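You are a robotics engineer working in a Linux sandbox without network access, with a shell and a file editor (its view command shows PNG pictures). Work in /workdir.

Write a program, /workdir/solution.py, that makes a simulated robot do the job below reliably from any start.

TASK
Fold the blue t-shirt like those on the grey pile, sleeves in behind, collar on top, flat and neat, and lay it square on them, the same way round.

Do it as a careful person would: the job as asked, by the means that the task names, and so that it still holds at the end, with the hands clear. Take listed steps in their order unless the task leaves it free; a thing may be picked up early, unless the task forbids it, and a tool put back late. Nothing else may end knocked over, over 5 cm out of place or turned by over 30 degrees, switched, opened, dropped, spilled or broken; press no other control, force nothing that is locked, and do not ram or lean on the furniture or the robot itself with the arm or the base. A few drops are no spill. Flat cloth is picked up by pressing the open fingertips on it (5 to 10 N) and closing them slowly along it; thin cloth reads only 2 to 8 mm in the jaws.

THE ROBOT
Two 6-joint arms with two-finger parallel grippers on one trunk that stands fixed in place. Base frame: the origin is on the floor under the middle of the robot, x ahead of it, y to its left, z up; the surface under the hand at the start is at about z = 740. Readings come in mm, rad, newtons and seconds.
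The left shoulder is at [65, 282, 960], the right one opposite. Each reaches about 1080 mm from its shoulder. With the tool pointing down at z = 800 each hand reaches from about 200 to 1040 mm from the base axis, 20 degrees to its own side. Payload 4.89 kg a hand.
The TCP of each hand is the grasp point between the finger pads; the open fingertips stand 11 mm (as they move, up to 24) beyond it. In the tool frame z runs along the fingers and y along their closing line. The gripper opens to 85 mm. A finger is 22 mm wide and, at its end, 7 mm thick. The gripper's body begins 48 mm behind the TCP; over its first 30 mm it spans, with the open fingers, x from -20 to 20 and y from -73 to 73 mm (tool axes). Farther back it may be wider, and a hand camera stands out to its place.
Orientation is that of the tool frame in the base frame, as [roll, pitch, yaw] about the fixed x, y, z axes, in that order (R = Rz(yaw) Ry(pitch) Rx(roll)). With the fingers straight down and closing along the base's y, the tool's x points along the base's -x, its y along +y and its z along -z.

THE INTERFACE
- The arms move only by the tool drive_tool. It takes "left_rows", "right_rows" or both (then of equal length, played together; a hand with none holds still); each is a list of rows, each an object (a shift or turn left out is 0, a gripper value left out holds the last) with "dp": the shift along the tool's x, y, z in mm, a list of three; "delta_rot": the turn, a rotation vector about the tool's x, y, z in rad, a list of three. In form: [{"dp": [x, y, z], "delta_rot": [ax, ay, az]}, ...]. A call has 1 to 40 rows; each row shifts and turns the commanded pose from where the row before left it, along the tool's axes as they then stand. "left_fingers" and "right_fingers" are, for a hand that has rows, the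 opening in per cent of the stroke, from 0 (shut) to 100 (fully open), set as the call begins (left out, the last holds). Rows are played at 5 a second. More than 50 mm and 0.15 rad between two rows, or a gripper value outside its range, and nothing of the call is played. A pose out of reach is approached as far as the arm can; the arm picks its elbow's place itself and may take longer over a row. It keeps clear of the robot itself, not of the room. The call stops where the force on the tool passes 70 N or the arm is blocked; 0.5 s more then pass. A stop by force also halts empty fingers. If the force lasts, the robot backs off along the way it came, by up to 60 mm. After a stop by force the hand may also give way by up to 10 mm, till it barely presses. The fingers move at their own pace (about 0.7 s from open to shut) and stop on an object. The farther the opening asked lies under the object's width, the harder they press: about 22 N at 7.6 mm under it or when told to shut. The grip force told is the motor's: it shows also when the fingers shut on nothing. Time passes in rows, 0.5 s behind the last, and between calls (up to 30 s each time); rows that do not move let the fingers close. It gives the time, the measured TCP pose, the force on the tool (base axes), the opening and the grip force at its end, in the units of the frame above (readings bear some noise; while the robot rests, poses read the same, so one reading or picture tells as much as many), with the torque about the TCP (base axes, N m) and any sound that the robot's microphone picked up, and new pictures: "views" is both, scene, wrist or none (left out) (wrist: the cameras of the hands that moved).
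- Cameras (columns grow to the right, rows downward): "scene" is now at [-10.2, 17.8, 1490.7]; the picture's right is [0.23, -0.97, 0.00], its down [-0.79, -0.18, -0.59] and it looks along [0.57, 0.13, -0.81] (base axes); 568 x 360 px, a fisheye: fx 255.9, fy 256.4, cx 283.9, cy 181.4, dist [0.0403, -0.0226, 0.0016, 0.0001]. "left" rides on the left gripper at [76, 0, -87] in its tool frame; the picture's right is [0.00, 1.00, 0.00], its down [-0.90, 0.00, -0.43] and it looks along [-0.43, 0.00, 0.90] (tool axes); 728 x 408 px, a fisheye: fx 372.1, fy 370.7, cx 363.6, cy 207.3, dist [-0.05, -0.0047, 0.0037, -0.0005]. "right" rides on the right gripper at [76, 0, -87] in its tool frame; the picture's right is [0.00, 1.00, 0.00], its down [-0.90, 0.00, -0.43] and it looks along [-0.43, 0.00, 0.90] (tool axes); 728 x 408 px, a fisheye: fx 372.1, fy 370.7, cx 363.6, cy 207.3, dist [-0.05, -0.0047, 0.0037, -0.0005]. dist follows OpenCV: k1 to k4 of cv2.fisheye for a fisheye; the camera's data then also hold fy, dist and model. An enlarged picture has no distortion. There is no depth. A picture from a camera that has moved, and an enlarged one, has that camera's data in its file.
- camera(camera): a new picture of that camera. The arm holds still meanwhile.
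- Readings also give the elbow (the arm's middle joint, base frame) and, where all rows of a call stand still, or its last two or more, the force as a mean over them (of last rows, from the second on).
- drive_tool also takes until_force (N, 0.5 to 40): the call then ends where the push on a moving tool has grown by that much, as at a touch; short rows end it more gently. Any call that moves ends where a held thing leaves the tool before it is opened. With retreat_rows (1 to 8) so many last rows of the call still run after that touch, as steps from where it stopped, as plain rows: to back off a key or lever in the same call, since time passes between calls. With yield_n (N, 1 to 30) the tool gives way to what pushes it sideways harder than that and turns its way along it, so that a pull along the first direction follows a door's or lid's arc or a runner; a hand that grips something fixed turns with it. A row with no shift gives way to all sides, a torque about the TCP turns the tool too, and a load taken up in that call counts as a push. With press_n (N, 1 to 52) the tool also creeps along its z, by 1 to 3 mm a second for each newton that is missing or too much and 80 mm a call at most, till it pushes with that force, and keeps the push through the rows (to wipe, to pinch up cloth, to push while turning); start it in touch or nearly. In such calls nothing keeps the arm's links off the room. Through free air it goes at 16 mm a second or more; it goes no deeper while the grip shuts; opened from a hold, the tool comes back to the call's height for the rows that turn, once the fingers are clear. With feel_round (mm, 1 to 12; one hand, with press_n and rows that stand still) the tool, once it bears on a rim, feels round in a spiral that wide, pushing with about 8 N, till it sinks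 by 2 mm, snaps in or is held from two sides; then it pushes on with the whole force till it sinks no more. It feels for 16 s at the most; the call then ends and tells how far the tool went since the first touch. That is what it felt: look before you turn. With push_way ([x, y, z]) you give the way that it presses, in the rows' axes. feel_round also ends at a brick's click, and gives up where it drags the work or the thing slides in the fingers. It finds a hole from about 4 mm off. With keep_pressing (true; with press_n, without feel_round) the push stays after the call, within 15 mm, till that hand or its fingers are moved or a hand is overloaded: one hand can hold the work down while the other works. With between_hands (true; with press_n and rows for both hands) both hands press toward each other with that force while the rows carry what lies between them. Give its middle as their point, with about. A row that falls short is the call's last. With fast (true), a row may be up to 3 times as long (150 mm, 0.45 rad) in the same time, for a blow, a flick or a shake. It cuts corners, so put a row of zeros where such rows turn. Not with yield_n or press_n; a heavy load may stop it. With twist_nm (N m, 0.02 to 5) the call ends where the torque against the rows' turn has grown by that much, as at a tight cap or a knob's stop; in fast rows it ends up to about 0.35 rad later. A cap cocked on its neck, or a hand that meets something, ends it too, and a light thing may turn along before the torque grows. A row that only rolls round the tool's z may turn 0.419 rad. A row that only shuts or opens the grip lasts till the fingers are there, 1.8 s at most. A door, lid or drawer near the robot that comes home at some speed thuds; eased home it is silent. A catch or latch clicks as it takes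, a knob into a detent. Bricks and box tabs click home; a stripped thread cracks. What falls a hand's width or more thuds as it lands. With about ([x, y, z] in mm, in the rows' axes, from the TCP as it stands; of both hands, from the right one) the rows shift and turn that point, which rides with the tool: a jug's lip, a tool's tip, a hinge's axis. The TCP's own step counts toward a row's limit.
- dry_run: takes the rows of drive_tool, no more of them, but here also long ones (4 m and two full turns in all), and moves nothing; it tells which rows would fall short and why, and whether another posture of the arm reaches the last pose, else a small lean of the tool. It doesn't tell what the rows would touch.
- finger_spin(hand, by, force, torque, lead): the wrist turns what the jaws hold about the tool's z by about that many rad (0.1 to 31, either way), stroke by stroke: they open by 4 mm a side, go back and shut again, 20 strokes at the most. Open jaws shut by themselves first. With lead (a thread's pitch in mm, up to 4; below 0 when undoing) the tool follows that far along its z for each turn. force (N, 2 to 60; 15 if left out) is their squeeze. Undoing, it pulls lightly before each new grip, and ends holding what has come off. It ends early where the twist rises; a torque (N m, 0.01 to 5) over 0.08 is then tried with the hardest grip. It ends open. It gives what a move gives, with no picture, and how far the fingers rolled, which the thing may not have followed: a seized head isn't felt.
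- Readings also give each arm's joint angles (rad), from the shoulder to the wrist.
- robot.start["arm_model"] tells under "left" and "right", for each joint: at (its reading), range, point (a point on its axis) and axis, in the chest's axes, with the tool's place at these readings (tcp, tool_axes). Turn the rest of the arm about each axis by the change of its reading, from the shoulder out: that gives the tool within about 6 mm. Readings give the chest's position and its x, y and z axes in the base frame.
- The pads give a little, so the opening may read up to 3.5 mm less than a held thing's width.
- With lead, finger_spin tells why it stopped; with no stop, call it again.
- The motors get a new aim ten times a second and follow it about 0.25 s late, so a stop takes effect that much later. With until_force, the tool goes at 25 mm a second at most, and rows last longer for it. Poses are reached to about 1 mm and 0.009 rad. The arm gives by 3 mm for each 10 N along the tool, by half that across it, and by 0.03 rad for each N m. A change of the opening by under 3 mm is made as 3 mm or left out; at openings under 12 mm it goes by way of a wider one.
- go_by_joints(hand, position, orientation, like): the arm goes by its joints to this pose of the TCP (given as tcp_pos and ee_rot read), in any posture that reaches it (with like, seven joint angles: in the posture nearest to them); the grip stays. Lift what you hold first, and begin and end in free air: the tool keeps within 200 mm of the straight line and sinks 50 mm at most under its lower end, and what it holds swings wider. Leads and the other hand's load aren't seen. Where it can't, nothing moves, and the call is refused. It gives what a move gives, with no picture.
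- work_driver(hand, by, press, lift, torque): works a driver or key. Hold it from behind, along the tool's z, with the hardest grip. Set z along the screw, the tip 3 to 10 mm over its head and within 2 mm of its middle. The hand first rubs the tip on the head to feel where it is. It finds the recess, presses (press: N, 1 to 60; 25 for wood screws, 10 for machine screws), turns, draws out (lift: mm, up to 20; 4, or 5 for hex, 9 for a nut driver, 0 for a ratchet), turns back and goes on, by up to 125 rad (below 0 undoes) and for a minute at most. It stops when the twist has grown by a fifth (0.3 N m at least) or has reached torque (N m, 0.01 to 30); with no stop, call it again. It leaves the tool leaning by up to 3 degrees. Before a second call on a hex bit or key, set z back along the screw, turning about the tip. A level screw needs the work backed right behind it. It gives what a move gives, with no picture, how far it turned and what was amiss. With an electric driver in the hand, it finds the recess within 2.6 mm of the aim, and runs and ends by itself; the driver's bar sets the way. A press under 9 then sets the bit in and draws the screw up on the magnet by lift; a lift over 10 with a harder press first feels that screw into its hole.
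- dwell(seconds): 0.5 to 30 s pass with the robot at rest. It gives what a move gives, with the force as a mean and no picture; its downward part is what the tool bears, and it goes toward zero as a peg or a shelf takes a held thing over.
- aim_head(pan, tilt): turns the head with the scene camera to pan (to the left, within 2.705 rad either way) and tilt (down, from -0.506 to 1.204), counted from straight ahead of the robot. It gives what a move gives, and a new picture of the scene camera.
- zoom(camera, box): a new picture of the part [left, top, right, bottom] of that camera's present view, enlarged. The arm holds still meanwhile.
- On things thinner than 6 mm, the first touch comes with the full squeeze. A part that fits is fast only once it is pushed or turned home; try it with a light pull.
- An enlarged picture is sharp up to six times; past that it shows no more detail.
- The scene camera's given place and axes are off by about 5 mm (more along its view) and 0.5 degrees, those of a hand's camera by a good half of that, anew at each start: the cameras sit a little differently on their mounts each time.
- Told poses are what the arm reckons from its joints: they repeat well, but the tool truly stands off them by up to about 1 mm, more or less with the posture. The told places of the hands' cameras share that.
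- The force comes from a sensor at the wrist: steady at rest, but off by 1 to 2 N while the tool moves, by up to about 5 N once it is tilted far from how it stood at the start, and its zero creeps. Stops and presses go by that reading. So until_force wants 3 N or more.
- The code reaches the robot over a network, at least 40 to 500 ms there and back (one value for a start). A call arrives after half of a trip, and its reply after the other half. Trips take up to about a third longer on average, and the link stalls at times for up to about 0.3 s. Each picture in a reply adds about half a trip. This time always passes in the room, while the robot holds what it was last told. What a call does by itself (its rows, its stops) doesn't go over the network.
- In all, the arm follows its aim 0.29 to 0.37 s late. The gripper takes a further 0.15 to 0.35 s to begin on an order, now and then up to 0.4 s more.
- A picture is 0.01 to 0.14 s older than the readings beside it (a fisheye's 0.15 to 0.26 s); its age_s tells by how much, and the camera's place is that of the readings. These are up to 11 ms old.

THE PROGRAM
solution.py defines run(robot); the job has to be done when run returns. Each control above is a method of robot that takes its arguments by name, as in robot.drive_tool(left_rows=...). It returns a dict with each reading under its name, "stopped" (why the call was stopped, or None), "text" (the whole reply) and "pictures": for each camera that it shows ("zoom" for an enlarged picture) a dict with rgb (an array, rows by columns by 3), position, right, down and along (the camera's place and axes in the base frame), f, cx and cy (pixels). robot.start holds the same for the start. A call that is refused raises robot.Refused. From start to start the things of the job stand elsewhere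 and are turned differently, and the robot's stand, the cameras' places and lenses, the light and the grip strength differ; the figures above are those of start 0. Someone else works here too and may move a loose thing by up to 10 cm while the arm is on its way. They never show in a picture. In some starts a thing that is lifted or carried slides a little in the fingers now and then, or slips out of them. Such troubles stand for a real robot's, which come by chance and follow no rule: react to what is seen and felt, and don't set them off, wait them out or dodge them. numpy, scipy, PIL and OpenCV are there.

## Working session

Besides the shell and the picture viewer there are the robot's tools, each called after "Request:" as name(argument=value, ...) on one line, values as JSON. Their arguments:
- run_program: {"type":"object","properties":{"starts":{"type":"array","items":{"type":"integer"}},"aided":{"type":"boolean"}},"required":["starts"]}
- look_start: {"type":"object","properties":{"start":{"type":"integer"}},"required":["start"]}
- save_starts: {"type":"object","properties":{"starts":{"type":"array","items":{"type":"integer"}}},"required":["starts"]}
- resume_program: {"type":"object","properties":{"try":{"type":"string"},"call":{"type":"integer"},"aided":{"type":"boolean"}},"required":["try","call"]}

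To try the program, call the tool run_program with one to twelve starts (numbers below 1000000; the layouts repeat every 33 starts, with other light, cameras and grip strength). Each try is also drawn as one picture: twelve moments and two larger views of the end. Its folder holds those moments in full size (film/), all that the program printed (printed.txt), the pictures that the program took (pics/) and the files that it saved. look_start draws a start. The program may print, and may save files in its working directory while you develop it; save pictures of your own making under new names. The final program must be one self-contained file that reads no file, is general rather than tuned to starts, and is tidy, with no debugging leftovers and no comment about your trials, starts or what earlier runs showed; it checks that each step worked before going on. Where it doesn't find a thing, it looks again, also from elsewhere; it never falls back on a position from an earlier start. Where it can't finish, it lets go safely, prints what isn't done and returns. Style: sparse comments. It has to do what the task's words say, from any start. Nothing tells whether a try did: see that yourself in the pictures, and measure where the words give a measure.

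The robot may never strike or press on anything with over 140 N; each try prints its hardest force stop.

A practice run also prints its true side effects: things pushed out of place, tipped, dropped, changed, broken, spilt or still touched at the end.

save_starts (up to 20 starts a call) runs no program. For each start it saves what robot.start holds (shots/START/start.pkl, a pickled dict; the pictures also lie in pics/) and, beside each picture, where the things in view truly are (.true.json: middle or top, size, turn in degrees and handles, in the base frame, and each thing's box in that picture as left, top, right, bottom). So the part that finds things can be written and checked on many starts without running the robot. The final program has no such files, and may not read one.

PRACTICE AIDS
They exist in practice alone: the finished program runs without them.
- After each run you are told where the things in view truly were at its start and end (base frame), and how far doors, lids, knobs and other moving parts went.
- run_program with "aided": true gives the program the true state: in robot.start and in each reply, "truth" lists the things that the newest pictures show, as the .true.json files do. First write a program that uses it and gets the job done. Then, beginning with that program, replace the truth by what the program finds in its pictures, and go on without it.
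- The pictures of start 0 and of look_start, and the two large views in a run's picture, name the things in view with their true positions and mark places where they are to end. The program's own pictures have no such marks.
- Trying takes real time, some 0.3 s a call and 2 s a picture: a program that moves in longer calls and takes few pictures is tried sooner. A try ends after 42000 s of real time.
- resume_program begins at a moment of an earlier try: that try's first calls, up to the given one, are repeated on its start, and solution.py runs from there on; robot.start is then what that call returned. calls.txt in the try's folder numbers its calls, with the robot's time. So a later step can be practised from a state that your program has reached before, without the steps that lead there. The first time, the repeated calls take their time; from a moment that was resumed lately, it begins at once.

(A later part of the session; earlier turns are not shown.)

```bash
cd /workdir/dev && cat prim.py pile.py
```

```text
# A place to pinch, the heading of the closing line, the play in that heading, and for a point of cloth its direction.
Spot = namedtuple("Spot", "xy line slack outward", defaults=(0.0, None))


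class Hands:
    """Moves of one hand or both, checked against the reach, the room and each other."""

    PARKED = {"left": pose([420, 380, 1270], 0.0), "right": pose([380, -330, 1270], 0.0)}
    HOVER, INSET = 210.0, 21.0
    # Distances from an arm's base between which a hand can pinch upright, and up to which it can leaning.
    NEAREST, UPRIGHT, LEANING = 335.0, 885.0, 995.0
    LEANS = np.array([[0, 0]] + [0.15 * k * way(a) for k in range(1, 10) for a in np.arange(12) * np.pi / 6])
    PITCHES = np.arange(-12, 13) * 0.1

    def __init__(self, robot):
        self.robot = robot
        self.body = Body(robot)
        self.room = Room(robot, self.body)
        self.holding = set()
        self.doubts = self.misses = self.berth = 0

    def fits(self, hand, v, spare=12.0):
        return self.body.reaches(hand, v, spare) and self.room.clear(*self.body.balls(hand, v))

    def apart(self, poses, by=12.0):
        return len(poses) < 2 or self.body.gap(poses) > by + self.berth

    def free(self, legs, start=None):
        paths = self.body.paths(legs, start)
        poses = [dict(zip(paths, each)) for each in zip(*paths.values())]
        return all(all(self.fits(h, v, 2.0) for h, v in p.items()) and self.apart(p, 5.0) for p in poses)

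    def held(self, hand, tip, yaw, before=(0.0, 0.0), roll=None):
        """Poses that have the fingertips at tip, each with its cost and its balls, from those that lean least.

        With roll, the lean about the closing line stays at that, so that the cloth is not twisted in its own plane.
        """
        if roll is None:
            poses = tipped(tip, yaw, spun(self.LEANS, self.body.arms[hand].bearing(tip)))
        else:
            poses = tipped(tip, yaw, roll * way(yaw) + np.outer(self.PITCHES, across(way(yaw))))
            poses[:, 3] -= roll * self.PITCHES / 2
        costs = np.linalg.norm(poses[:, 4:], axis=1) + 0.6 * np.linalg.norm(poses[:, 4:] - before, axis=1)
        for k in sorted(np.flatnonzero(self.body.reaches(hand, poses)), key=costs.take)[:40]:
            balls = self.body.balls(hand, poses[k])
            if self.room.clear(*balls):
                yield costs[k], poses[k], balls

    def poses(self, places, height, yaws, before=None, rolls=None):
        """Poses for fingertips at these places, leaning away from each other as far as they must."""
        for count in (1, 30):
            options = [list(islice(self.held(h, at(xy, TABLE + height), yaws[h], before[h][4:] if before else (0, 0), rolls and rolls[h]), count))
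                       for h, xy in places.items()]
            if not all(options):
                break
            for choice in sorted(product(*options), key=lambda each: sum(c[0] + c[0]**2 for c in each)):
                if len(choice) < 2 or between(choice[0][2], choice[1][2]) > 15 + self.berth:
                    return {h: c[1] for h, c in zip(places, choice)}
        return None

    def legs(self, yaws, *ways, rolls=None):
        """Turns (fingertip places, height, twist, leg options) into legs; None if one is out of reach."""
        legs = []
        for places, height, twist, options in ways:
            poses = self.poses(places, height, {h: yaws[h] + twist for h in places}, legs[-1] if legs else None, rolls)
            if poses is None:
                return None
            legs.append(dict(poses, **options))
        return legs

    def pinching(self, hand, spot, opening=42.0, above=5.0):
        """Poses on the spot that have both fingertips level, the best first."""
        own = self.body.arms[hand].bearing(spot.xy)
        prefer = own + 0.4 * SIDE[hand]
        ground = self.room.ground(spot.xy)
        options = []
        if np.linalg.norm(spot.xy - self.body.arms[hand].base[:2]) < self.NEAREST:
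            return
        for off in np.arange(-6, 7) * 0.26:
            for yaw in own + wrap(spot.line + off + np.array([-0.5, 0.5]) * np.pi - own):
                fingers = spot.xy + np.outer([-1, 1], across(way(yaw))) * (opening / 2 + 4)
                if abs(off) > spot.slack or abs(yaw - own) > 2.8 or fingers[:, 0].min() < self.room.near + 4:
                    continue
                if ground > TABLE or self.room.clearance(fingers).min() > 6:
                    options += [(abs(off) + 0.8 * abs(lean) + 0.2 * abs(yaw - prefer), yaw, lean) for lean in np.arange(-6, 7) * 0.12]
        for _, yaw, lean in sorted(options):
            v = tipped(at(spot.xy, ground + above + 11 * abs(np.sin(lean))), yaw, lean * way(yaw), opening)
            if self.fits(hand, v, 8.0) and self.fits(hand, v + [0, 0, 50, 0, 0, 0], 2.0):
                yield v

    def grips(self, spots, **how):
        """The ways to pinch all spots at once, each as the poses over them and on them."""
        options = [list(enumerate(islice(self.pinching(h, spot, **how), 20))) for h, spot in spots.items()]
        for choice in sorted(product(*options), key=lambda each: sum(rank for rank, _ in each)):
            low = {h: v for h, (_, v) in zip(spots, choice)}
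            hover = self.apart(low) and self.poses({h: s.xy for h, s in spots.items()}, self.HOVER, {h: v[3] for h, v in low.items()}, low)
            if hover and self.free([hover], raised(low, 50)):
                yield hover, low

    def go(self, *legs, **options):
        b = self.body
        paths = b.paths(legs)
        if len(paths) == 1:
            self.make_way(paths)
        if not all(self.room.off_walls(*b.balls(h, v), 0.0) for h, path in paths.items() for v in path):
            raise Again("the way is not clear")
        if not b.play(paths, **options) and "until_force" not in options:
            self.berth = min(self.berth + 8 * ("other arm" in b.state["text"]), 16)
            raise Again(b.state["stopped"] or "the hands fell short")
        if any(b.read(h, "gripper_width") < 0.7 for h in self.holding):
            raise Again("the shirt slipped from the fingers")

    def aside(self, hand):
        return self.PARKED[hand] + [0, 240 * SIDE[hand], 60, 0, 0, 0]

    def make_way(self, paths):
        b = self.body
        (hand, path), = paths.items()
        idle = other(hand)
        for out in (0, 120, 240, 360):
            v = b.now[idle] + [0, out * SIDE[idle], out / 4, 0, 0, 0]
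            if min(b.gap({hand: p, idle: v}) for p in path) > 35:
                break
        if out and idle not in self.holding and self.fits(idle, v):
            b.play(b.paths([{idle: v}]))

    def park(self, *legs, **options):
        """Takes both hands out of the head camera's view; returns its picture."""
        b = self.body
        if b.play(b.paths([*legs, self.PARKED]), views="scene", **options):
            return self.room.picture(b.state)
        for hand in ("right", "left", "right"):
            for out in (0, 120):
                up = self.lifted(hand, b.now[hand] + [0, out * SIDE[hand], 0, 0, 0, 0], 60)
                legs = [{hand: b.now[hand], "rows": 4}, {hand: up, "speed": 200}, {hand: self.PARKED[hand]}]
                if b.play(b.paths(legs), **{hand + "_fingers": 50}):
                    break
        return self.room.picture(self.robot.camera(camera="scene"))

    def sink(self, low, height):
        """Goes down to the poses, feeling its way over the last part."""
        self.go(dict(raised(low, height), speed=400))
        self.go(dict(low, speed=100), until_force=15)
        if any(self.body.now[h][2] > v[2] + 25 for h, v in low.items()):
            raise Again("something is in the fingers' way")

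    def pinch(self, spots, grip, shape, opening=42.0):
        """Pinches the cloth after checking its place with the hand cameras; returns the fingertips' places."""
        b, (hover, low) = self.body, grip
        self.go(hover, {"rows": 1}, views="wrist", **{h + "_fingers": opening / 0.85 for h in low})
        shifts = {h: self.misplaced(b.state["pictures"][h], shape, spot) for h, spot in spots.items()}
        self.doubts = self.doubts + 1 if any(s is None for s in shifts.values()) else 0
        if self.doubts % 2:
            raise Again("the shirt is not where it was seen")
        low = {h: v if shifts[h] is None else v + [*shifts[h], 0, 0, 0, 0] for h, v in low.items()}
        if not all(self.fits(h, v, 0.0) for h, v in low.items()):
            low = next(self.grips({h: s._replace(xy=s.xy + low[h][:2] - grip[1][h][:2]) for h, s in spots.items()}, opening=opening), grip)[1]
        flat = [s for h, s in shifts.items() if s is not None and spots[h].outward is None]
        if flat:
            self.room.error += np.mean(flat, 0)
        self.sink(low, 78)
        still = lambda rows: dict({h: b.now[h] for h in low}, rows=rows)
        for _ in range(3):
            self.go(still(3), press_n=V['press'])
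            if all(b.read(h, "force")[2] > 3 for h in low):
                break
        else:
            raise Again("the fingertips do not bear on the cloth")
        self.holding = set(low)
        shut = {h + "_fingers": 0 for h in low}
        self.go(still(4), press_n=V['press'], **shut)
        held = {h: b.tip(h)[:2] for h in low}
        # Shut again clear of the table, the fingers take a firmer hold.
        self.go(raised({h: b.now[h] for h in low}, 6), {"rows": 1}, **shut)
        return held

    def misplaced(self, picture, shape, spot):
        """By how much the spot has to shift, as a hand camera sees the cloth; None if it looks different."""
        seen = Plan(picture, spot.xy - 400, spot.xy + 400, shape.plan.z, part=0.56).blue(400)
        if seen is None:
            return None
        if spot.outward is not None:
            tip = seen.tip(spot.xy, spot.outward, 75)
            shift = None if tip is None else tip + (self.INSET + 8 * (self.misses % 3)) * seen.inward(tip) - spot.xy
            log('   tip', shift)
            return shift
        near = np.argsort(np.linalg.norm(seen.points - spot.xy, axis=1))[:220]
        if len(near) < 12:
            return np.zeros(2)
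        shift, _, gaps = settle(seen.points[near], seen.normals[near], shape, np.zeros(2), 0.0, turning=False)
        log('   reg', -shift, len(gaps), np.mean(gaps < 9).round(2))
        return -shift if np.mean(gaps < 9) > 0.45 and np.linalg.norm(shift) < 32 else None

    def let_go(self, opening=32.0):
        here = {h: self.body.now[h] for h in self.holding}
        self.holding = set()
        up = {h: self.lifted(h, v, 130) for h, v in here.items()}
        return self.park(dict(here, rows=3), dict(raised(here, 30), speed=150), up, **{h + "_fingers": opening / 0.85 for h in here})

    def lifted(self, hand, v, by):
        """The pose that much higher, drawn in where it would be out of reach."""
        inward = -way(self.body.arms[hand].bearing(v))
        for back in range(0, 200, 20):
            up = v + [*(back * inward), by, 0, 0, 0]
            if self.body.reaches(hand, up, 4.0):
                return up
        return v + [0, 0, by, 0, 0, 0]


class PileHandler(Hands):
    """Finds the grey pile, slides it to where it is needed and puts it back."""

    def __init__(self, robot):
        super().__init__(robot)
        self.home = None
        self.overlay = np.zeros(2)

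    def overhead(self, place, z):
        """A plan of the place from a hand's camera; None where no hand gets above it."""
        hands = HANDS if place.centre[1] > 0 else HANDS[::-1]
        for height, hand, back, side in product((420, 340), hands, (90, 30, 150), (1, -1)):
            yaw = heading(place.collar) + side * SIDE[hand] * np.pi / 2
            over = self.poses({hand: place.centre - back * way(yaw)}, height, {hand: yaw})
            if over and np.linalg.norm(over[hand][4:]) < 0.5:
                self.go(over, {"rows": 2}, views="wrist", **{hand + "_fingers": 100})
                return Plan(self.body.state["pictures"][hand], place.centre - 300, place.centre + 300, z)
        return None

    def see_pile(self, place):
        """The pile as a hand camera sees it near that place; None where it does not show whole."""
        for _ in range(2):
            plan = self.overhead(place, PILE_TOP - 7)
            grey = plan and plan.grey()
            if grey is None:
                return None
            pile = Folded(grey, self.home and self.home.collar)
            log('   pile', pile.centre, pile.collar, round(pile.width), round(pile.length), round(pile.notch))
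            if pile.like_pile() and np.linalg.norm(pile.centre - place.centre) < 45:
                return pile
            if np.linalg.norm(grey.centre - place.centre) < 15:
                break
            place = Place(grey.centre, pile.collar if pile.like_pile() else place.collar)
        return None

    def find_pile(self):
        room = self.room
        guesses = [[room.near + 260, room.middle + dy] for dy in (-450, -700, 450)]
        for xy in guesses if room.grey is None else [room.grey.centre] + guesses:
            self.home = room.pile = self.see_pile(Place(np.array(xy), way(0)))
            if room.pile:
                return
        raise Hopeless("the grey pile was not found")

    def check_pile(self):
        self.room.pile = self.see_pile(self.room.pile) or self.room.pile

    def uncovered(self, plan):
        """The shift of the pile from its supposed place, told by grey cloth that shows beside the shirt on it."""
        pile, grey = self.room.pile, plan.grey(3000)
        if grey is None:
            return np.zeros(2)
        beyond = lambda d, half: max(d.max() - half, 0) + min(d.min() + half, 0)
        return pile.at(*map(beyond, pile.own(grey.inside), (WIDTH / 2, FOLDED / 2))) - pile.centre

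    def plan_push(self, pile, shift, laden):
        """Legs that push the pile along one of its axes with both open fingertips; leaning, they pass under a shirt on top."""
        b, ahead, by = self.body, unit(shift), np.linalg.norm(shift)
        side = pile.centre - ahead * np.interp(ahead @ pile.collar, [-1, 0, 1], [FOLDED / 2 - 14, WIDTH / 2, FOLDED / 2 - 6])
        for lean, hand, turn in product((0.6, 0.4, 0.2, 0) if laden else (0.2, 0, 0.4, -0.25, -0.5), HANDS[::-1], (np.pi, 0)):
            own = b.arms[hand].bearing(side)
            yaw = own + wrap(heading(ahead) + turn - own)
            tip = lambda d, z: tipped(at(side + (d - 11 * np.cos(lean)) * ahead, TABLE + z + 11 * abs(lean)), yaw, lean * ahead, 85.0)
            legs = [{hand: tip(-36, 150)}, {hand: tip(-36, 7), "speed": 250}, {hand: tip(by, 7), "speed": 110},
                    {hand: tip(by - 30, 7), "speed": 200}, {hand: tip(by - 45, 150), "speed": 300}]
            path = np.array(b.paths(legs[1:], legs[0])[hand])
            wrists = path[:, :3] - Arm.HAND * frame(path)[..., 2]
            if abs(yaw - own) < 2.8 and b.reaches(hand, path, 8.0).all() and wrists[:, 0].min() > 240:
                if all(self.room.clear(*b.balls(hand, v), pile=False) for v in path[::2]):
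                    return hand, legs
        return None

    def pushes(self, pile, goal, laden):
        """The shifts that take the pile to the goal, in an order that the hands can manage; None if there is none."""
        aside, along = pile.own(goal)
        aside, along = aside * across(pile.collar), along * pile.collar
        routes = [(aside, along), (along, aside)][::1 if aside @ aside > along @ along else -1]
        # The pile's far end is easiest to reach straight ahead of the right arm.
        part = np.clip((self.body.arms["right"].base[1] - pile.centre[1]) / (aside[1] or 1), 0, 1)
        for route in routes + [(part * aside, along, (1 - part) * aside)]:
            shifts = [s for s in route if np.linalg.norm(s) > 19]
            stops = [pile.moved(sum(shifts[:k], np.zeros(2))) for k in range(len(shifts) + 1)]
            if all(self.stands(stop) for stop in stops[1:]) and all(self.plan_push(*step, laden) for step in zip(stops, shifts)):
                return shifts
        return None

    def stands(self, pile):
        room, corners = self.room, pile.corners()
        rim = (corners + np.roll(corners, 1, 0)) / 2
        return (pile.centre[0] > room.near + 95 and corners[:, 0].max() < room.far - 20 and corners[:, 1].min() > room.right + 20
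                and room.plan.read(room.from_other, np.vstack([corners, rim])).min() > 15)

    def can_slide(self, goal, laden):
        """Whether the pile can go there and, laden or not, home again."""
        pile = self.room.pile
        return self.pushes(pile, goal, False) is not None and self.pushes(Place(goal, pile.collar), self.home.centre, laden) is not None

    def slide(self, goal, laden=False):
        """Pushes the pile to the goal; returns whether it got there."""
        room = self.room
        for _ in range(6):
            shifts = self.pushes(room.pile, goal, laden)
            if not shifts:
                break
            hand, legs = self.plan_push(room.pile, shifts[0], laden)
            log('   push', hand, shifts[0].round(), 'lean', legs[0][hand][4:])
            self.go({**self.PARKED, **legs[0]}, **{hand + "_fingers": 100})
            self.sink({hand: legs[1][hand]}, 45)
            self.go(*legs[2:])
            room.pile = room.pile.moved(shifts[0])
            room.pile = (self.see_stack() if laden else self.see_pile(room.pile)) or room.pile
        return np.linalg.norm(room.pile.centre - goal) < 35

    def see_stack(self):
        """The pile's place, told by a folded shirt that covers it."""
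        plan = self.overhead(self.room.pile, PILE_TOP + 8)
        shirt = plan and plan.blue()
        stack = shirt and Folded(shirt, self.room.pile.collar)
        return Place(stack.centre - self.overlay, self.room.pile.collar) if stack and stack.like_pile() else None

    def make_room(self, laden):
        """Slides the pile aside where it leaves too little of the table for the flat shirt."""
        room, home = self.room, self.home
        ys = home.centre[1] + np.arange(0, 1200, 10)
        taken = room.plan.read(room.from_other, np.c_[np.full(len(ys), room.near + 420), ys]) < 0
        lack = V['gap'] - (ys[taken].min(initial=ys[-1]) - home.corners()[:, 1].max())
        goals = [home.at(-by, 0) for by in np.arange(lack, 35, -20)]
        goal = next((g for g in goals if self.can_slide(g, False)), home.centre)
        log('   lack', round(lack), 'goal', goal.round())
        if np.linalg.norm(goal - room.pile.centre) > 40:
            self.slide(goal, laden)

    def strain(self, centres, collar, farthest):
        """How far beyond their easy reach the hands have to go to lay a folded shirt at these places."""
        reaches = [np.linalg.norm(Place(centres, collar).at(70 * SIDE[h], along) - self.body.arms[h].base[:2], axis=-1)
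                   for h in HANDS for along in (-160, 200)]
        return sum(np.maximum(r - farthest, 0) + np.maximum(370 - r, 0) for r in reaches)

    def can_lay(self, place):
        """Whether both hands reach high over the collar end of a pile at that place, and down to its other end."""
        yaws = dict.fromkeys(HANDS, heading(place.collar) - np.pi / 2)
        yaws["left"] += np.pi
        rolls = dict.fromkeys(HANDS, -0.15)
        return all(self.poses({h: place.at(66 * SIDE[h], along) for h in HANDS}, height, yaws, None, rolls)
                   for along, height in ((225, 480), (225, 380), (-160, 50)))

    def within_reach(self, shirt=None, thrift=0.15):
        """A place near its own where both hands can work over the pile, clear of the shirt."""
        home = self.home
        aside, along = (g.ravel() for g in np.meshgrid(np.arange(-100, 620, 20), np.arange(-180, 1, 20)))
        goals = home.at(aside, along)
        cost = self.strain(goals, home.collar, 930) + thrift * np.abs(aside) + 0.25 * np.abs(along) + 25 * (along < 0)
        cost += 10 * (np.linalg.norm(goals - self.room.pile.centre, axis=1) > 14)
        for goal in goals[np.argsort(cost)][np.sort(cost) < cost.min() + 200]:
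            place = Place(goal, home.collar)
            if shirt is None or self.room.plan.read(self.swept(place), shirt.points).min() > 12:
                if self.stands(place) and self.can_lay(place) and self.can_slide(goal, True):
                    return place
        return None

    def swept(self, place):
        """The distance from what the pile passes over on its way to that place."""
        pile, plan = self.room.pile, self.room.plan
        aside, along = pile.own(place.centre)
        return plan.distance(plan.filled(np.vstack([pile.moved(pile.at(a, b) - pile.centre).corners() for a in (0, aside) for b in (0, along)])))
```

```bash
cd /workdir/dev && cat vis.py dbg.py
```

```text
def project(picture, points):
    """Pixel coordinates of base-frame points, and which of them the picture shows."""
    d = np.asarray(points, np.float32) - np.asarray(picture["position"], np.float32)
    x, y, z = (d @ np.asarray(picture[k], np.float32) for k in ("right", "down", "along"))
    if picture.get("model") == "fisheye":
        r = np.maximum(np.hypot(x, y), 1e-6)
        t = np.arctan2(r, z)
        k1, k2, k3, k4 = (float(k) for k in picture["dist"])
        t2 = t * t
        scale = t * (1 + t2 * (k1 + t2 * (k2 + t2 * (k3 + t2 * k4)))) / r
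        ahead = t < 1.0
    else:
        scale = 1 / np.maximum(z, 1.0)
        ahead = z > 1
    u = float(picture["cx"]) + float(picture["f"]) * x * scale
    v = float(picture["cy"]) + float(picture.get("fy", picture["f"])) * y * scale
    rows, columns = picture["rgb"].shape[:2]
    return u, v, ahead & (u > 1) & (v > 1) & (u < columns - 2) & (v < rows - 2)


def disc(radius):
    size = 2 * max(1, int(round(radius))) + 1
    return cv2.getStructuringElement(cv2.MORPH_ELLIPSE, (size, size))


class Plan:
    """A picture seen from straight above on the plane of height z; rows run along x, columns along y."""

    def __init__(self, picture, low, high, z, cell=2.0, balls=None, part=1.0):
        self.low, self.cell, self.z = np.array(low, float), cell, z
        xs, ys = (np.arange(low[i], high[i], cell, dtype=np.float32) for i in (0, 1))
        self.xy = np.stack(np.meshgrid(xs, ys, indexing="ij"), -1)
        points = np.dstack([self.xy, np.full(self.xy.shape[:2], z, np.float32)])
        u, v, self.seen = project(picture, points)
        if balls is not None:
            rays = points[::4, ::4] - np.asarray(picture["position"], np.float32)
            rays /= np.linalg.norm(rays, axis=2, keepdims=True)
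            to = (balls[0] - picture["position"]).astype(np.float32)
            touch = np.sqrt(np.maximum((to**2).sum(1) - (balls[1] + 8)**2, 0))
            hidden = (rays @ to.T > touch).any(2)
            self.seen &= ~hidden.repeat(4, 0).repeat(4, 1)[:len(xs), :len(ys)]
        self.rgb = cv2.remap(picture["rgb"], u, v, cv2.INTER_LINEAR)
        soft = cv2.GaussianBlur(self.rgb.astype(np.float32), (0, 0), 1.0)
        logs, level = np.log(soft + 4), soft.max(2)
        yellow = (logs[..., 0] + logs[..., 1]) / 2 - logs[..., 2]
        self.light = logs[..., 1] - (np.percentile(logs[..., 1][self.seen], 88) if self.seen.any() else 0)
        bright = self.seen & (level < 246) & (self.light > -0.22)
        table = self.table_yellow(level[bright], yellow[bright], level) if bright.sum() > 40 else 0.1
        self.seen &= v < part * len(picture["rgb"])
        # Yellowness against the table top: about -0.2 on the grey shirts and -0.5 on the blue one.
        self.tint = np.where(self.seen & (level < 246), yellow - table, 0)

    @staticmethod
    def table_yellow(levels, yellows, wanted):
        """The table top is the yellowest of the bright things, but it pales where it is overexposed."""
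        bands = np.array_split(np.argsort(-levels), 8)
        tops = np.maximum.accumulate([np.median(yellows[band]) for band in bands])
        return np.interp(-wanted, [-levels[band].mean() for band in bands], tops)

    def index(self, xy):
        return (np.asarray(xy) - self.low) / self.cell

    def read(self, layer, xy):
        index = np.moveaxis(self.index(xy), -1, 0)
        values = ndimage.map_coordinates(layer, index.reshape(2, -1), order=1, mode="nearest", output=float)
        return values.reshape(index.shape[1:])

    def patch(self, mask, thin, least):
        """The largest connected part of the mask, without threads and holes, if it has the least area."""
        labels, count = ndimage.label(cv2.morphologyEx(mask.astype(np.uint8), cv2.MORPH_OPEN, disc(thin / self.cell)))
        sizes = np.bincount(labels.ravel())[1:]
        if not count or sizes.max() * self.cell**2 < least:
            return None
        return ndimage.binary_fill_holes(labels == 1 + np.argmax(sizes))

    def blue(self, least=8000):
        core = (self.tint < -0.33) & (self.light < -0.3)
        rim = cv2.dilate(core.astype(np.uint8), disc(8 / self.cell)).astype(bool) & (self.tint < -0.25)
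        mask = self.patch(rim, 3, least)
        return None if mask is None else Shape(self, mask)

    def grey(self, least=15000):
        mask = self.patch((self.tint < -0.1) & (self.tint > -0.28) & (self.light < -0.3), 9, least)
        return None if mask is None else Shape(self, mask)

    def filled(self, points):
        mask = np.zeros(self.seen.shape, np.uint8)
        return cv2.fillConvexPoly(mask, cv2.convexHull(self.index(points)[:, ::-1].round().astype(np.int32)), 1) > 0

    def distance(self, mask):
        """Signed distance from the mask."""
        out, inside = (cv2.distanceTransform(m.astype(np.uint8), cv2.DIST_L2, 5) for m in (~mask, mask))
        return np.minimum(out - inside, 1000) * self.cell


def resampled(polygon, step):
    """Points and outward normals at even steps round a polygon."""
    ring = np.vstack([polygon, polygon[:1]])
    if np.sum(ring[:-1, 0] * ring[1:, 1] - ring[1:, 0] * ring[:-1, 1]) < 0:
        ring = ring[::-1]
    run = np.r_[0, np.cumsum(np.linalg.norm(np.diff(ring, axis=0), axis=1))]
    points = np.stack([np.interp(np.arange(0, run[-1], step), run, ring[:, i]) for i in (0, 1)], 1)
    tangents = np.roll(points, -2, 0) - np.roll(points, 2, 0)
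    return points, tangents[:, ::-1] * [1, -1] / np.maximum(np.linalg.norm(tangents, axis=1, keepdims=True), 1e-6)


class Shape:
    """A silhouette on a plan, with those parts of its outline that are real edges."""

    STEP = 4.0

    def __init__(self, plan, mask):
        self.plan, self.mask = plan, mask
        self.inside = plan.xy[mask]
        self.area, self.centre = mask.sum() * plan.cell**2, self.inside.mean(0)
        ring = max(cv2.findContours(mask.astype(np.uint8), cv2.RETR_EXTERNAL, cv2.CHAIN_APPROX_NONE)[0], key=len)
        ring = ndimage.gaussian_filter1d(ring[:, 0, ::-1] * plan.cell + plan.low, 1.2, axis=0, mode="wrap")
        points, normals = resampled(ring, self.STEP)
        real = plan.read(np.pad(plan.seen[2:-2, 2:-2], 2).astype(np.float32), points + 6 * normals) > 0.99
        self.points, self.normals = (points + plan.cell / 2 * normals)[real], normals[real]

    def sharpness(self, points, radius=50):
        kernel = disc(radius / self.plan.cell).astype(np.float32)
        return 1 - 2 * self.plan.read(cv2.filter2D(self.mask.astype(np.float32), -1, kernel / kernel.sum()), points)

    def inward(self, tip, radius=50):
        return unit(self.inside[np.linalg.norm(self.inside - tip, axis=1) < radius].mean(0) - tip)

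    def ends(self):
        apart = spatial.distance.cdist(self.points, self.points)
        return self.points[list(np.unravel_index(np.argmax(apart), apart.shape))]

    def tip(self, xy, outward, within):
        """The point near xy that stands out farthest; None where no such edge shows."""
        d = self.points - xy
        near = (np.linalg.norm(d, axis=1) < within) & (self.normals @ outward > 0.3)
        return self.points[near][np.argmax((d @ outward - 0.3 * np.abs(d @ across(outward)))[near])] if near.any() else None

    def edge(self, xy, direction, within=45):
        """How far beyond xy the edge that faces the direction lies; nan where there is none."""
        d = self.points - xy
        near = (np.abs(d @ across(direction)) < 9) & (np.abs(d @ direction) < within) & (self.normals @ direction > 0.3)
        return float(np.median(d[near] @ direction)) if near.any() else np.nan


def votes(model, normals, weights, shape, angle, cell=8.0):
    """The shift at which most of the turned model lies on the outline, and its count."""
    i, j = np.nonzero(spun(normals, angle) @ shape.normals[::2].T > 0.97)
    if not len(i):
        return 0.0, np.zeros(2)
    shifts = shape.points[::2][j] - spun(model, angle)[i]
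    low = shifts.min(0)
    bins = ((shifts - low) / cell).astype(int)
    size = bins.max(0) + 1
    counts = np.bincount(bins[:, 0] * size[1] + bins[:, 1], weights[i], minlength=size.prod()).reshape(size).astype(np.float32)
    counts = cv2.GaussianBlur(counts, (0, 0), 0.9, borderType=cv2.BORDER_CONSTANT)
    return float(counts.max()), low + (np.array(np.unravel_index(counts.argmax(), counts.shape)) + 0.5) * cell


def settle(model, normals, shape, shift, angle, turning=True):
    """Draws the model onto the outline; gives its shift, its angle and each point's distance from it."""
    tree = spatial.cKDTree(np.hstack([shape.points, 25 * shape.normals]))
    for scale in (16, 12, 9, 7, 5, 5, 5):
        p, n = spun(model, angle), spun(normals, angle)
        gap, j = tree.query(np.hstack([p + shift, 25 * n]))
        weight = 1 / (1 + (gap / scale)**2)**2
        rows = np.c_[n, turning * (p[:, 0] * n[:, 1] - p[:, 1] * n[:, 0]) / 300]
        miss = np.sum((shape.points[j] - p - shift) * n, axis=1)
        step = np.linalg.solve(rows.T * weight @ rows + 3 * np.eye(3), rows.T @ (weight * miss))
        shift, angle = shift + step[:2], angle + step[2] / 300
    return shift, angle, tree.query(np.hstack([spun(model, angle) + shift, 25 * spun(normals, angle)]))[0]


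def first_rim(coords, profile, seed, direction):
    """Where the table's wooden rim first shows on a tint profile, going out from the seed."""
    order = np.flatnonzero(direction * (coords - seed) > 0)[::direction]
    rise = profile[order] - ndimage.median_filter(profile[order], 25, origin=12, mode="nearest")
    hits = np.flatnonzero((rise > 0.04) & (profile[order] > 0.04))
    return float(coords[order[hits[0]]]) + 12 * direction if len(hits) else None


def table_edges(plan, seed):
    xs, ys = plan.xy[:, 0, 0], plan.xy[0, :, 1]
    band = np.percentile(plan.tint[:, np.abs(ys - seed[1]) < 400], 70, axis=1)
    return first_rim(xs, band, seed[0], -1), first_rim(xs, band, seed[0], 1)


def table_end(plan, seed):
    return first_rim(plan.xy[0, :, 1], np.percentile(plan.tint[15:-22], 70, axis=0), seed, -1)


class Place:
    """Where a folded shirt lies: its middle and the direction of its collar end."""

    def __init__(self, centre, collar):
        self.centre, self.collar = centre, collar

    def at(self, aside, along):
        return self.centre + np.multiply.outer(along, self.collar) + np.multiply.outer(aside, across(self.collar))

    def own(self, xy):
        """How far points lie aside and along from the middle."""
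        return (xy - self.centre) @ across(self.collar), (xy - self.centre) @ self.collar

    def corners(self):
        return self.at(np.array([1, 1, -1, -1]) * WIDTH / 2, np.array([1, -1, -1, 1]) * (FOLDED / 2 - 8))

    def moved(self, by):
        return Place(self.centre + by, self.collar)


class Folded(Place):
    """The place, width and length of a silhouette that is about rectangular."""

    def __init__(self, shape, collar=None):
        turns = np.exp(4j * np.arctan2(shape.normals[:, 1], shape.normals[:, 0]))
        mean = turns.mean()
        for _ in range(2):
            mean = turns[np.abs(np.angle(turns / mean)) < 0.9].mean()
        axes = [way(np.angle(mean) / 4 + k * np.pi / 2) for k in range(4)]
        ends = [self.extent(shape, a) for a in axes]
        centre = axes[0] * (ends[0] - ends[2]) / 2 + axes[1] * (ends[1] - ends[3]) / 2
        first = int(ends[1] + ends[3] > ends[0] + ends[2])
        k = max((first, first + 2), key=lambda k: self.neck(shape, centre, axes[k])) if collar is None else int(np.argmax(axes @ collar))
        self.collar, self.notch, self.shape = axes[k], self.neck(shape, centre, axes[k]), shape
        self.width = ends[k - 1] + ends[k - 3]
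        # The neck points stand out beyond the rest of the collar end.
        top, bottom = ends[k] + 17, -ends[k - 2]
        self.length = top - bottom
        self.centre = centre + self.collar * ((top + bottom) / 2 - centre @ self.collar)

    @staticmethod
    def extent(shape, axis):
        facing = shape.normals @ axis > 0.8
        return float(np.median(shape.points[facing] @ axis)) if facing.any() else float(np.max(shape.points @ axis))

    @staticmethod
    def neck(shape, centre, axis):
        along, aside = (shape.points - centre) @ axis, np.abs((shape.points - centre) @ across(axis))
        middle, points, shoulders = (along[(aside >= a) & (aside < b)].max(initial=0) for a, b in ((0, 25), (55, 95), (115, 135)))
        return points - (middle + shoulders) / 2

    def like_pile(self):
        return abs(self.width - WIDTH) < 40 and abs(self.length - FOLDED) < 45 and self.shape.area > 0.8 * WIDTH * FOLDED

    def fault(self, widths, lengths):
        """What keeps the silhouette from being a neat folded shirt with a size in these ranges, if anything."""
        aside, along = self.own(self.shape.points)
        neck = (along > self.length / 2 - 45) & (np.abs(aside) < 105)
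        peaks = [aside[part][np.argmax(along[part])] for part in (neck & (aside > 20), neck & (aside < -20)) if part.any()]
        log('   folded', self.centre.round(), self.collar, 'size', round(self.width), round(self.length), 'ext', round(np.ptp(aside)), round(np.ptp(along)),
            'fill', round(self.shape.area / np.ptp(aside) / np.ptp(along), 3), 'notch', round(self.notch), 'peaks', np.round(peaks))
        if not (widths[0] < np.ptp(aside) < widths[1] and lengths[0] < np.ptp(along) < lengths[1]):
            return "its size is off"
        if self.shape.area < 0.84 * np.ptp(aside) * np.ptp(along):
            return "it is not square"
        if self.notch < 4 or len(peaks) < 2 or abs(sum(peaks)) > 50 or peaks[0] - peaks[1] < 105:
            return "its collar does not show in the middle"
        return None


# Half of the flat shirt's outline: down from the neck points, and aside from its middle.
HALF = np.array([[24, 0], [22, 25], [15, 52], [0, 75], [22, 100], [58, 205], [159, 370], [298, 298], [281, 252], [690, 245], [690, 0]], float)
OUTLINE = np.vstack([HALF, HALF[-2:0:-1] * [1, -1]])
LENGTH = HALF[-1, 0]
STATIONS = np.arange(80.0, 660.0, 38.0)


class Pattern:
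    """The flat shirt's outline, laid on a silhouette where it fits best."""

    MODEL, NORMALS = resampled(OUTLINE, 6.0)
    # The neck and the sleeves' ends tell more than the long straight edges do.
    WEIGHTS = np.select([MODEL[:, 0] < 32, np.abs(MODEL[:, 1]) > 260, MODEL[:, 0] < 290], [3.0, 1.6, 1.0], 0.6)

    def __init__(self, shape, near, guess=None):
        self.shape, self.near = shape, near
        if guess is None:
            angles = np.radians(np.arange(0, 360, 3))
            found = [votes(self.MODEL[::2], self.NORMALS[::2], self.WEIGHTS[::2], shape, a) for a in angles]
            counts = np.array([f[0] for f in found])
            peaks = np.flatnonzero(counts == ndimage.maximum_filter1d(counts, 5, mode="wrap"))
            guesses = [(found[k][1], angles[k]) for k in peaks[np.argsort(-counts[peaks])][:8]]
        else:
            guesses = [(guess.origin, guess.angle)]
        fits = [settle(self.MODEL, self.NORMALS, shape, *g) for g in guesses]
        self.origin, self.angle, self.gaps = best = max(fits, key=self.merit)
        self.quality, self.shown = self.merit(best), self.on_table(best)
        # The collar has to end in the middle, so the middle line is drawn through the neck as it lies.
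        neck = (self.MODEL[:, 0] < 40) & (np.abs(self.MODEL[:, 1]) < 110)
        origin, _, gaps = settle(self.MODEL[neck], self.NORMALS[neck], shape, self.origin, self.angle, turning=False)
        if np.mean(gaps < 9) > 0.6 and np.linalg.norm(origin - self.origin) < 35:
            self.origin, self.angle = origin, heading(self.at(LENGTH, 0) - origin)
        self.down = way(self.angle)

    def on_table(self, fit):
        return (spun(self.MODEL, fit[1]) + fit[0])[:, 0] > self.near + 10

    def merit(self, fit):
        sample = spun(self.shape.inside[::len(self.shape.inside) // 300 + 1] - fit[0], -fit[1])
        outside = np.mean([cv2.pointPolygonTest(OUTLINE.astype(np.float32), tuple(map(float, p)), True) < -15 for p in sample])
        return np.average(np.where(self.on_table(fit), fit[2] < 11, 0.25), weights=self.WEIGHTS) - 0.5 * outside

    def at(self, down, aside):
        return self.origin + spun(np.stack(np.broadcast_arrays(down, aside), -1), self.angle)

    def share(self, down=(-9, 999), aside=(-999, 999), within=12, overhang=False):
        """How much of that part of the outline shows in the silhouette or, if that is allowed, hangs over the table's edge."""
        d, a = self.MODEL.T
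        good = np.where(self.shown, self.gaps < within, overhang)
        return float(np.mean(good[(d > down[0]) & (d < down[1]) & (a > min(aside)) & (a < max(aside))]))

    def lies_open(self, side, hem=32):
        """Whether that side lies flat from the neck to the shoulder and round the hem corner."""
        parts = (((0, 62), (70, 185), 16), ((680, 999), (90, 235), hem), ((400, 660), (230, 270), 22))
        return all(self.share(down, np.multiply(aside, side), within, True) > 0.7 for down, aside, within in parts)

    def widths(self, side):
        """How far the silhouette reaches to that side, from the shoulder down to the hem."""
        down, aside = spun(self.shape.points - self.origin, -self.angle).T
        return np.array([np.max(side * aside[np.abs(down - d) < 20], initial=0) for d in STATIONS])

    def neck_seam(self, picture):
        """How clearly the picture shows the deep neck seam that only the front has."""
        down, aside = np.mgrid[0:200, -130:130]
        u, v, _ = project(picture, np.dstack([self.at(down, aside), np.full(down.shape, self.shape.plan.z)]))
        grey = np.log(cv2.remap(picture["rgb"], u, v, cv2.INTER_CUBIC).mean(2, dtype=np.float32) + 4)
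        lines = cv2.GaussianBlur(grey, (0, 0), 3.0) - cv2.GaussianBlur(grey, (0, 0), 1.0)
        lines = np.clip(lines / (1.5 * np.median(np.abs(lines[60:])) + 1e-6), -2, 3)
        t, wide, deep, skew = np.meshgrid(np.linspace(-1.05, 1.05, 60), np.arange(70, 92, 3), np.arange(62, 106, 1.5),
                                          np.arange(-24, 25, 3), indexing="ij")
        curves = [10 + deep * np.cos(t), 130 + wide * np.sin(t) + skew * np.cos(t)]
        return float(ndimage.map_coordinates(lines, curves, order=1).mean(0).max())


import time as _time, pickle as _pickle, glob as _glob, json as _json
np.set_printoptions(precision=2, suppress=True, linewidth=200, legacy='1.25')
_LOG = open('log.txt', 'a')


def log(*a):
    print(*a, file=_LOG, flush=True)


class Spy:
    def __init__(self, robot):
        self._r = robot; self.start = robot.start; self.Refused = robot.Refused; self.n = 0; self.t0 = _time.time(); self.truth = robot.start.get('truth')
    def __getattr__(self, name):
        f = getattr(self._r, name)
        def g(**kw):
            t = _time.time(); r = f(**kw); self.n += 1
            if r.get('truth'): self.truth = r['truth']
            opt = {k: (len(v) if k.endswith('rows') else round(v, 2) if isinstance(v, float) else v) for k, v in kw.items()}
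            s = f"#{self.n} {name} {opt} real {_time.time()-t:.0f}/{_time.time()-self.t0:.0f} clock {r.get('clock')}"
            for h in HANDS:
                if h + '_rows' in kw and h + '_tcp_pos' in r:
                    s += f"\n    {h} {r[h+'_tcp_pos']} F {r[h+'_force']} w {r[h+'_gripper_width']} g {r[h+'_finger_force']}"
            for line in r['text'].split('\n'):
                if 'joints allow' in line: continue
                if ':' not in line[:45] or 'stopped' in line or 'reach' in line or 'sound' in line or 'heard' in line or 'short' in line:
                    if name in ('drive_tool', 'dry_run'): s += '\n    ! ' + line[:300]
            for th in r.get('truth') or []:
                if 'own_corners' in th and name == 'drive_tool':
                    s += f"\n    T {[[int(x) for x in c] for c in th['own_corners']]} neck {[int(x) for x in th['neck']]} open {th['lies_open']} top {th['top_z']}"
            if r.get('pictures'):
                _pickle.dump({'pictures': r['pictures'], 'truth': r.get('truth'), 'state': {k: v for k, v in r.items() if k not in ('pictures', 'truth')}}, open(f'c{self.n:03d}_{name}.pkl', 'wb'))
            log(s)
            return r
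        return g
    def shirt(self):
        return [t for t in self.truth if 'blue' in t['name']][0]


def layout_of(start):
    tab = _json.load(open('/workdir/dev/layouts.json'))
    p = np.array(start['left_tcp_pos'] + start['right_tcp_pos'])
    return int(np.argmin([np.linalg.norm(p - np.array(v)) for v in tab]))
```

```bash
cd /workdir/dev && cat fake.py; cat ed.py; diff fake.py fake2.py
```

```text
"""Kinematic stand-in with drawn pictures: catches coding errors and unreachable plans. usage: fake.py starts..."""
import sys,copy,os,io,contextlib,traceback,time; sys.path.insert(0,'/workdir'); sys.path.insert(0,'/workdir/dev')
os.makedirs('/tmp/fake',exist_ok=True); os.chdir('/tmp/fake'); open('log.txt','w')
import solution as S
from solution import way,across,unit,heading,spun,at,HANDS,OUTLINE
from tools import *
from scipy.spatial.transform import Rotation as Ro
TC={6:100,14:100,13:-50,1:-450,31:-300,5:-100,24:100,25:150,30:150,2:50,3:100}
PILES={5:(862,-547,-91),31:(750,-650,-80)}
def clip(poly,n,c):
    out=[]
    for a,b in zip(poly,np.roll(poly,-1,0)):
        da,db=a@n-c,b@n-c
        if da<=0: out.append(a)
        if da*db<0: out.append(a+(b-a)*da/(da-db))
    return np.array(out)
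FOLD=clip(clip(clip(OUTLINE,np.array([0,1.]),143),np.array([0,-1.]),143),np.array([1.,0]),360)
class Fake:
    class Refused(Exception): pass
    def __init__(s,n):
        s.n=n; s.start=start(n); th=json.load(open(f'/workdir/shots/{n}/pics/000_scene.true.json'))['things']
        for f in glob.glob(f'/workdir/shots/{n}/pics/*.true.json'): th+=json.load(open(f))['things']
        p=[t for t in th if 'folded' in t['name'] and t['centre'][2]>760]; s.pile=(*p[0]['centre'][:2],p[0]['yaw']) if p else PILES[n]
        t=th[0]; c=np.array(t['centre'][:2]); s.poly=np.array([t['own_corners'][0][:2],c+[-60,-20],c+[-60,-110],c+[90,-100],c+[140,20],c+[30,120],c+[-60,110]]); s.z=742
        s.st=copy.copy(s.start); s.arms={h:S.Arm(h,s.start) for h in HANDS}; s.st['text']=''; s.pan=s.start['head pan, tilt'][0]; s.stage='heap'; s.grip={}; s.front=False
        s.xe=XE[n]; s.tc=TC.get(n,0); s.path=''; s.top=0; s.truth(); s.start['truth']=s.st['truth']; s.bad=0; s.notes=[]
    def truth(s): s.st['truth']=[dict(name='blue',own_corners=[[0,0,0],[1,0,0]],neck=[0,1 if s.front else -1,0],lies_open=0,top_z=0)]
    def draw(s,pos,right,down,along,f,w,h):
        pic=dict(position=np.array(pos,float),right=right,down=down,along=along,f=f,cx=w/2,cy=h/2,rgb=np.zeros((h,w,3),np.uint8)); im=pic['rgb']; im[:]=(150,147,138)
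        def fill(poly,z,col):
            P=np.c_[poly,np.full(len(poly),z)]-pos; P=clip(P,-along,-30)
            if len(P)>2: cv2.fillPoly(im,[np.round(16*np.c_[w/2+f*(P@right)/(P@along),h/2+f*(P@down)/(P@along)]).astype(np.int32)],col,cv2.LINE_AA,4)
        box=lambda a,b,c,d: np.array([[a,c],[b,c],[b,d],[a,d]],float)
        fill(box(s.xe-12,s.xe+700,s.tc-800,s.tc+800),740,(190,150,105)); fill(box(s.xe+14,s.xe+680,s.tc-780,s.tc+780),740,(200,195,165))
        fill(box(s.xe+265,s.xe+605,s.tc+503,s.tc+775),810,(200,198,190))
        for z in (745,755,765,775): fill(spun(FOLD-[174,0],np.radians(s.pile[2]-90))+s.pile[:2],z,(100,102,104))
        fill(s.poly,s.z,(65,88,115)); return pic
    def scene(s,aim=None,f=150.,w=568,h=360):
        pos=np.array([-10,18,1490.]); a=at(way(s.pan)*np.cos(.87),-np.sin(.87)) if aim is None else aim; r=unit(np.cross(a,[0,0,1.])); return s.draw(pos,r,np.cross(a,r),a,f,w,h)
    def reply(s,pics):
        s.truth(); return dict(s.st,pictures=pics)
    def tip(s,h): return (np.array(s.st[h+'_tcp_pos'])+24*Ro.from_euler('xyz',s.st[h+'_ee_rot']).as_matrix()[:,2])[:2]
    def put(s,m,w,body=None):
        (m0,m1),(w0,w1)=np.array(m,float),np.array(w)
        for k in ((1,-1) if body is not None else (s.k,)):
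            a=heading(w1-w0)-heading((m1-m0)*[1,k]); T=lambda p,k=k,a=a:spun((np.asarray(p,float)-(m0+m1)/2)*[1,k],a)+(w0+w1)/2
            if body is None or (T(s.shape.mean(0))-w0)@across(w1-w0)*((body-w0)@across(w1-w0))>0: break
        s.T=T; s.I=lambda p:spun(np.asarray(p,float)-(w0+w1)/2,-a)*[1,k]+(m0+m1)/2; s.k=k; s.front=k>0; s.poly=s.T(s.shape)
    def cut(s,shape,m,keep,more=0):
        n=across(unit(m[1]-m[0])); n=-n*np.sign((keep-m[0])@n); return clip(shape,n,n@m[0]+more)
    def release(s):
        T={h:s.tip(h) for h in s.grip}; hs=list(T); W=[T[h] for h in hs]
        if len(T)==2 and s.stage in('packet','strip','placed'):
            to=-across(unit(T['left']-T['right'])); to=to*np.sign(-across(s.grip['left']-s.grip['right'])@(s.to if s.stage!='strip' else s.T([0,0])-s.T([100,0]))); s.to=to; mid=np.mean(W,0); s.poly=spun(FOLD-[338 if s.stage=='strip' else 306,0],heading(-to))+mid
            on=np.linalg.norm(mid+150*to-s.pile[:2])<100; s.z=787 if on else 750; s.stage='placed' if on else 'packet'; s.path+='P'*bool(on)
        elif len(T)==1:
            if s.path.count('l')>1: s.notes.append('relined')
            a=W[0]; d=unit(s.high-a); s.poly=np.array([a-15*d,a+300*d+80*across(d),a+690*d+50*across(d),a+680*d-70*across(d),a+350*d-90*across(d)]); s.stage='line'
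        elif s.stage=='line':
            m=np.array([[690,-245.],[159,370.]])[::1 if s.n%2 else -1]*[1,1 if s.n%4<2 else -1]; s.shape=s.cut(OUTLINE,m,np.zeros(2)); s.put(m,W,s.high); s.stage='flat'
        else:
            m=np.array([s.I(s.grip[h]) for h in hs])
            if s.top>1200: s.shape=s.cut(OUTLINE,m,np.array([345.,0]),-12); s.put(m,W,s.high); s.stage='flat'
            else:
                s.shape=s.cut(s.shape,m,np.array([100.,0])); s.put(m,W); s.stage='strip'; s.z=745
        s.path+=s.stage[0]; s.grip={}; s.top=0
    def drive_tool(s,**kw):
        s.st=copy.copy(s.st); s.st['stopped']=None
        assert not (kw.get('fast') and 'press_n' in kw)
        if any(kw.get(h+'_fingers',0)>6 for h in s.grip): s.release()
        n=len(kw.get('left_rows') or kw.get('right_rows')); assert n<=40
        for i in range(n):
            B={}
            for h in HANDS:
                p=np.array(s.st[h+'_tcp_pos']); R=Ro.from_euler('xyz',s.st[h+'_ee_rot']).as_matrix()
                if kw.get(h+'_rows'):
                    r=kw[h+'_rows'][i]; k=3 if kw.get('fast') else 1
                    assert np.linalg.norm(r['dp'])<=50*k and np.linalg.norm(r['delta_rot'])<=.15*k,r
                    p=p+R@r['dp']; R=R@Ro.from_rotvec(r['delta_rot']).as_matrix()
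                    if not s.arms[h].reaches(p,R,-3): s.notes.append(f'{s.stage}: unreachable {h} {p.round()} {s.arms[h].solve(p,R)[0].round(2)} {s.arms[h].solve(p,R)[1]:.0f}')
                    s.st[h+'_tcp_pos']=p.round(1).tolist(); s.st[h+'_ee_rot']=Ro.from_matrix(R).as_euler('xyz').tolist()
                    tp=p+11*R[:,2]
                    if not s.grip and tp[2]<765 and s.st[h+'_gripper_width']>80:
                        c=way(np.radians(s.pile[2]+90)); d=tp[:2]-s.pile[:2]; q=np.array([d@c,d@across(c)]); pen=np.array([191,154])-abs(q)
                        if pen.min()>0:
                            k=np.argmin(pen); sh=-np.sign(q[k])*pen[k]*(c,across(c))[k]; s.pile=(*(s.pile[:2]+sh),s.pile[2]); s.path+='.'*(s.path[-1:]!='.')
                            if s.stage=='placed': s.poly=s.poly+sh
                    if h in s.grip and p[2]>s.top-5: s.high=s.tip(h); s.top=max(s.top,p[2])
                B[h]=s.arms[h].balls(p,R)
                if (B[h][0][:,0]+B[h][1]).max()>s.xe+695: s.notes.append(f'{s.stage}: WALL {h}')
            (a,ra),(b,rb)=B.values(); g=(np.linalg.norm(a[:,None]-b[None],axis=2)-ra[:,None]-rb).min()
            if g<0: s.notes.append(f'{s.stage}: ARMS {g:.0f}')
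            if 'until_force' in kw and np.linalg.norm(s.tip('left')-s.tip('right'))>(765 if s.stage=='line' else 590): s.st['stopped']='force'; break
        for h in HANDS:
            if h+'_fingers' in kw and kw.get(h+'_rows'):
                s.st[h+'_gripper_width']=max(6,kw[h+'_fingers']*.85)
                if kw[h+'_fingers']==0 and h not in s.grip: s.grip[h]=s.tip(h)
        for h in HANDS: s.st[h+'_force']=[0,0,7. if 'press_n' in kw else 0]
        s.st['clock']=round(s.st['clock']+.9+.2*n,1); pics={}
        if kw.get('views') in('scene','both'): pics['scene']=s.scene()
        if kw.get('views') in('wrist','both'):
            for h in HANDS:
                R=Ro.from_euler('xyz',s.st[h+'_ee_rot']).as_matrix(); pics[h]=s.draw(np.array(s.st[h+'_tcp_pos'])+R@[76,0,-87],R@[0,1,0],R@unit([-.9,0,-.43]),R@unit([-.43,0,.9]),330.,728,408)
        return s.reply(pics)
    def aim_head(s,pan,tilt): s.pan=pan; return s.reply({'scene':s.scene()})
    def camera(s,camera): return s.reply({'scene':s.scene()})
    def zoom(s,camera,box):
        p=s.scene(); ray=lambda u,v: unit(p['along']+p['right']*(u-284)/150+p['down']*(v-180)/150); C=[ray(box[i],box[j]) for i in(0,2) for j in(1,3)]; a=unit(sum(C))
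        return s.reply({'zoom':s.scene(a,284/np.tan(max(np.arccos(c@a) for c in C)),568,568)})
if __name__=='__main__':
    V0=dict(getattr(S,'V',{}))
    for n in sys.argv[1:] or range(33):
        if V0: S.V.update(V0)
        F=Fake(int(n)); S.Job.shows_front=lambda self,p:F.front; o=io.StringIO(); t=time.time(); p0=np.array(F.pile); S._N[0]=0
        if hasattr(S,'log'): S.log('START',n)
        try:
            with contextlib.redirect_stdout(o): S.run(F)
        except Exception: print(traceback.format_exc()[-200:])
        print(n,F.xe,F.path,o.getvalue().strip()[:150],(F.pile-p0)[:2].round(),'clock',F.st['clock'],f'cpu {time.time()-t:.0f}',len(F.notes),F.notes[:1] or '')
def sub(f,a,b):
    s=open(f).read(); assert s.count(a)==1,(f,a,s.count(a)); open(f,'w').write(s.replace(a,b))
def cut(f,a,b,new):
    s=open(f).read(); i=s.index(a); j=s.index(b,i) if b else len(s); open(f,'w').write(s[:i]+new+s[j:])
3c3
< os.makedirs('/tmp/fake',exist_ok=True); os.chdir('/tmp/fake'); open('log.txt','w')
---
> os.makedirs('/tmp/fake2',exist_ok=True); os.chdir('/tmp/fake2'); open('log.txt','w')
```

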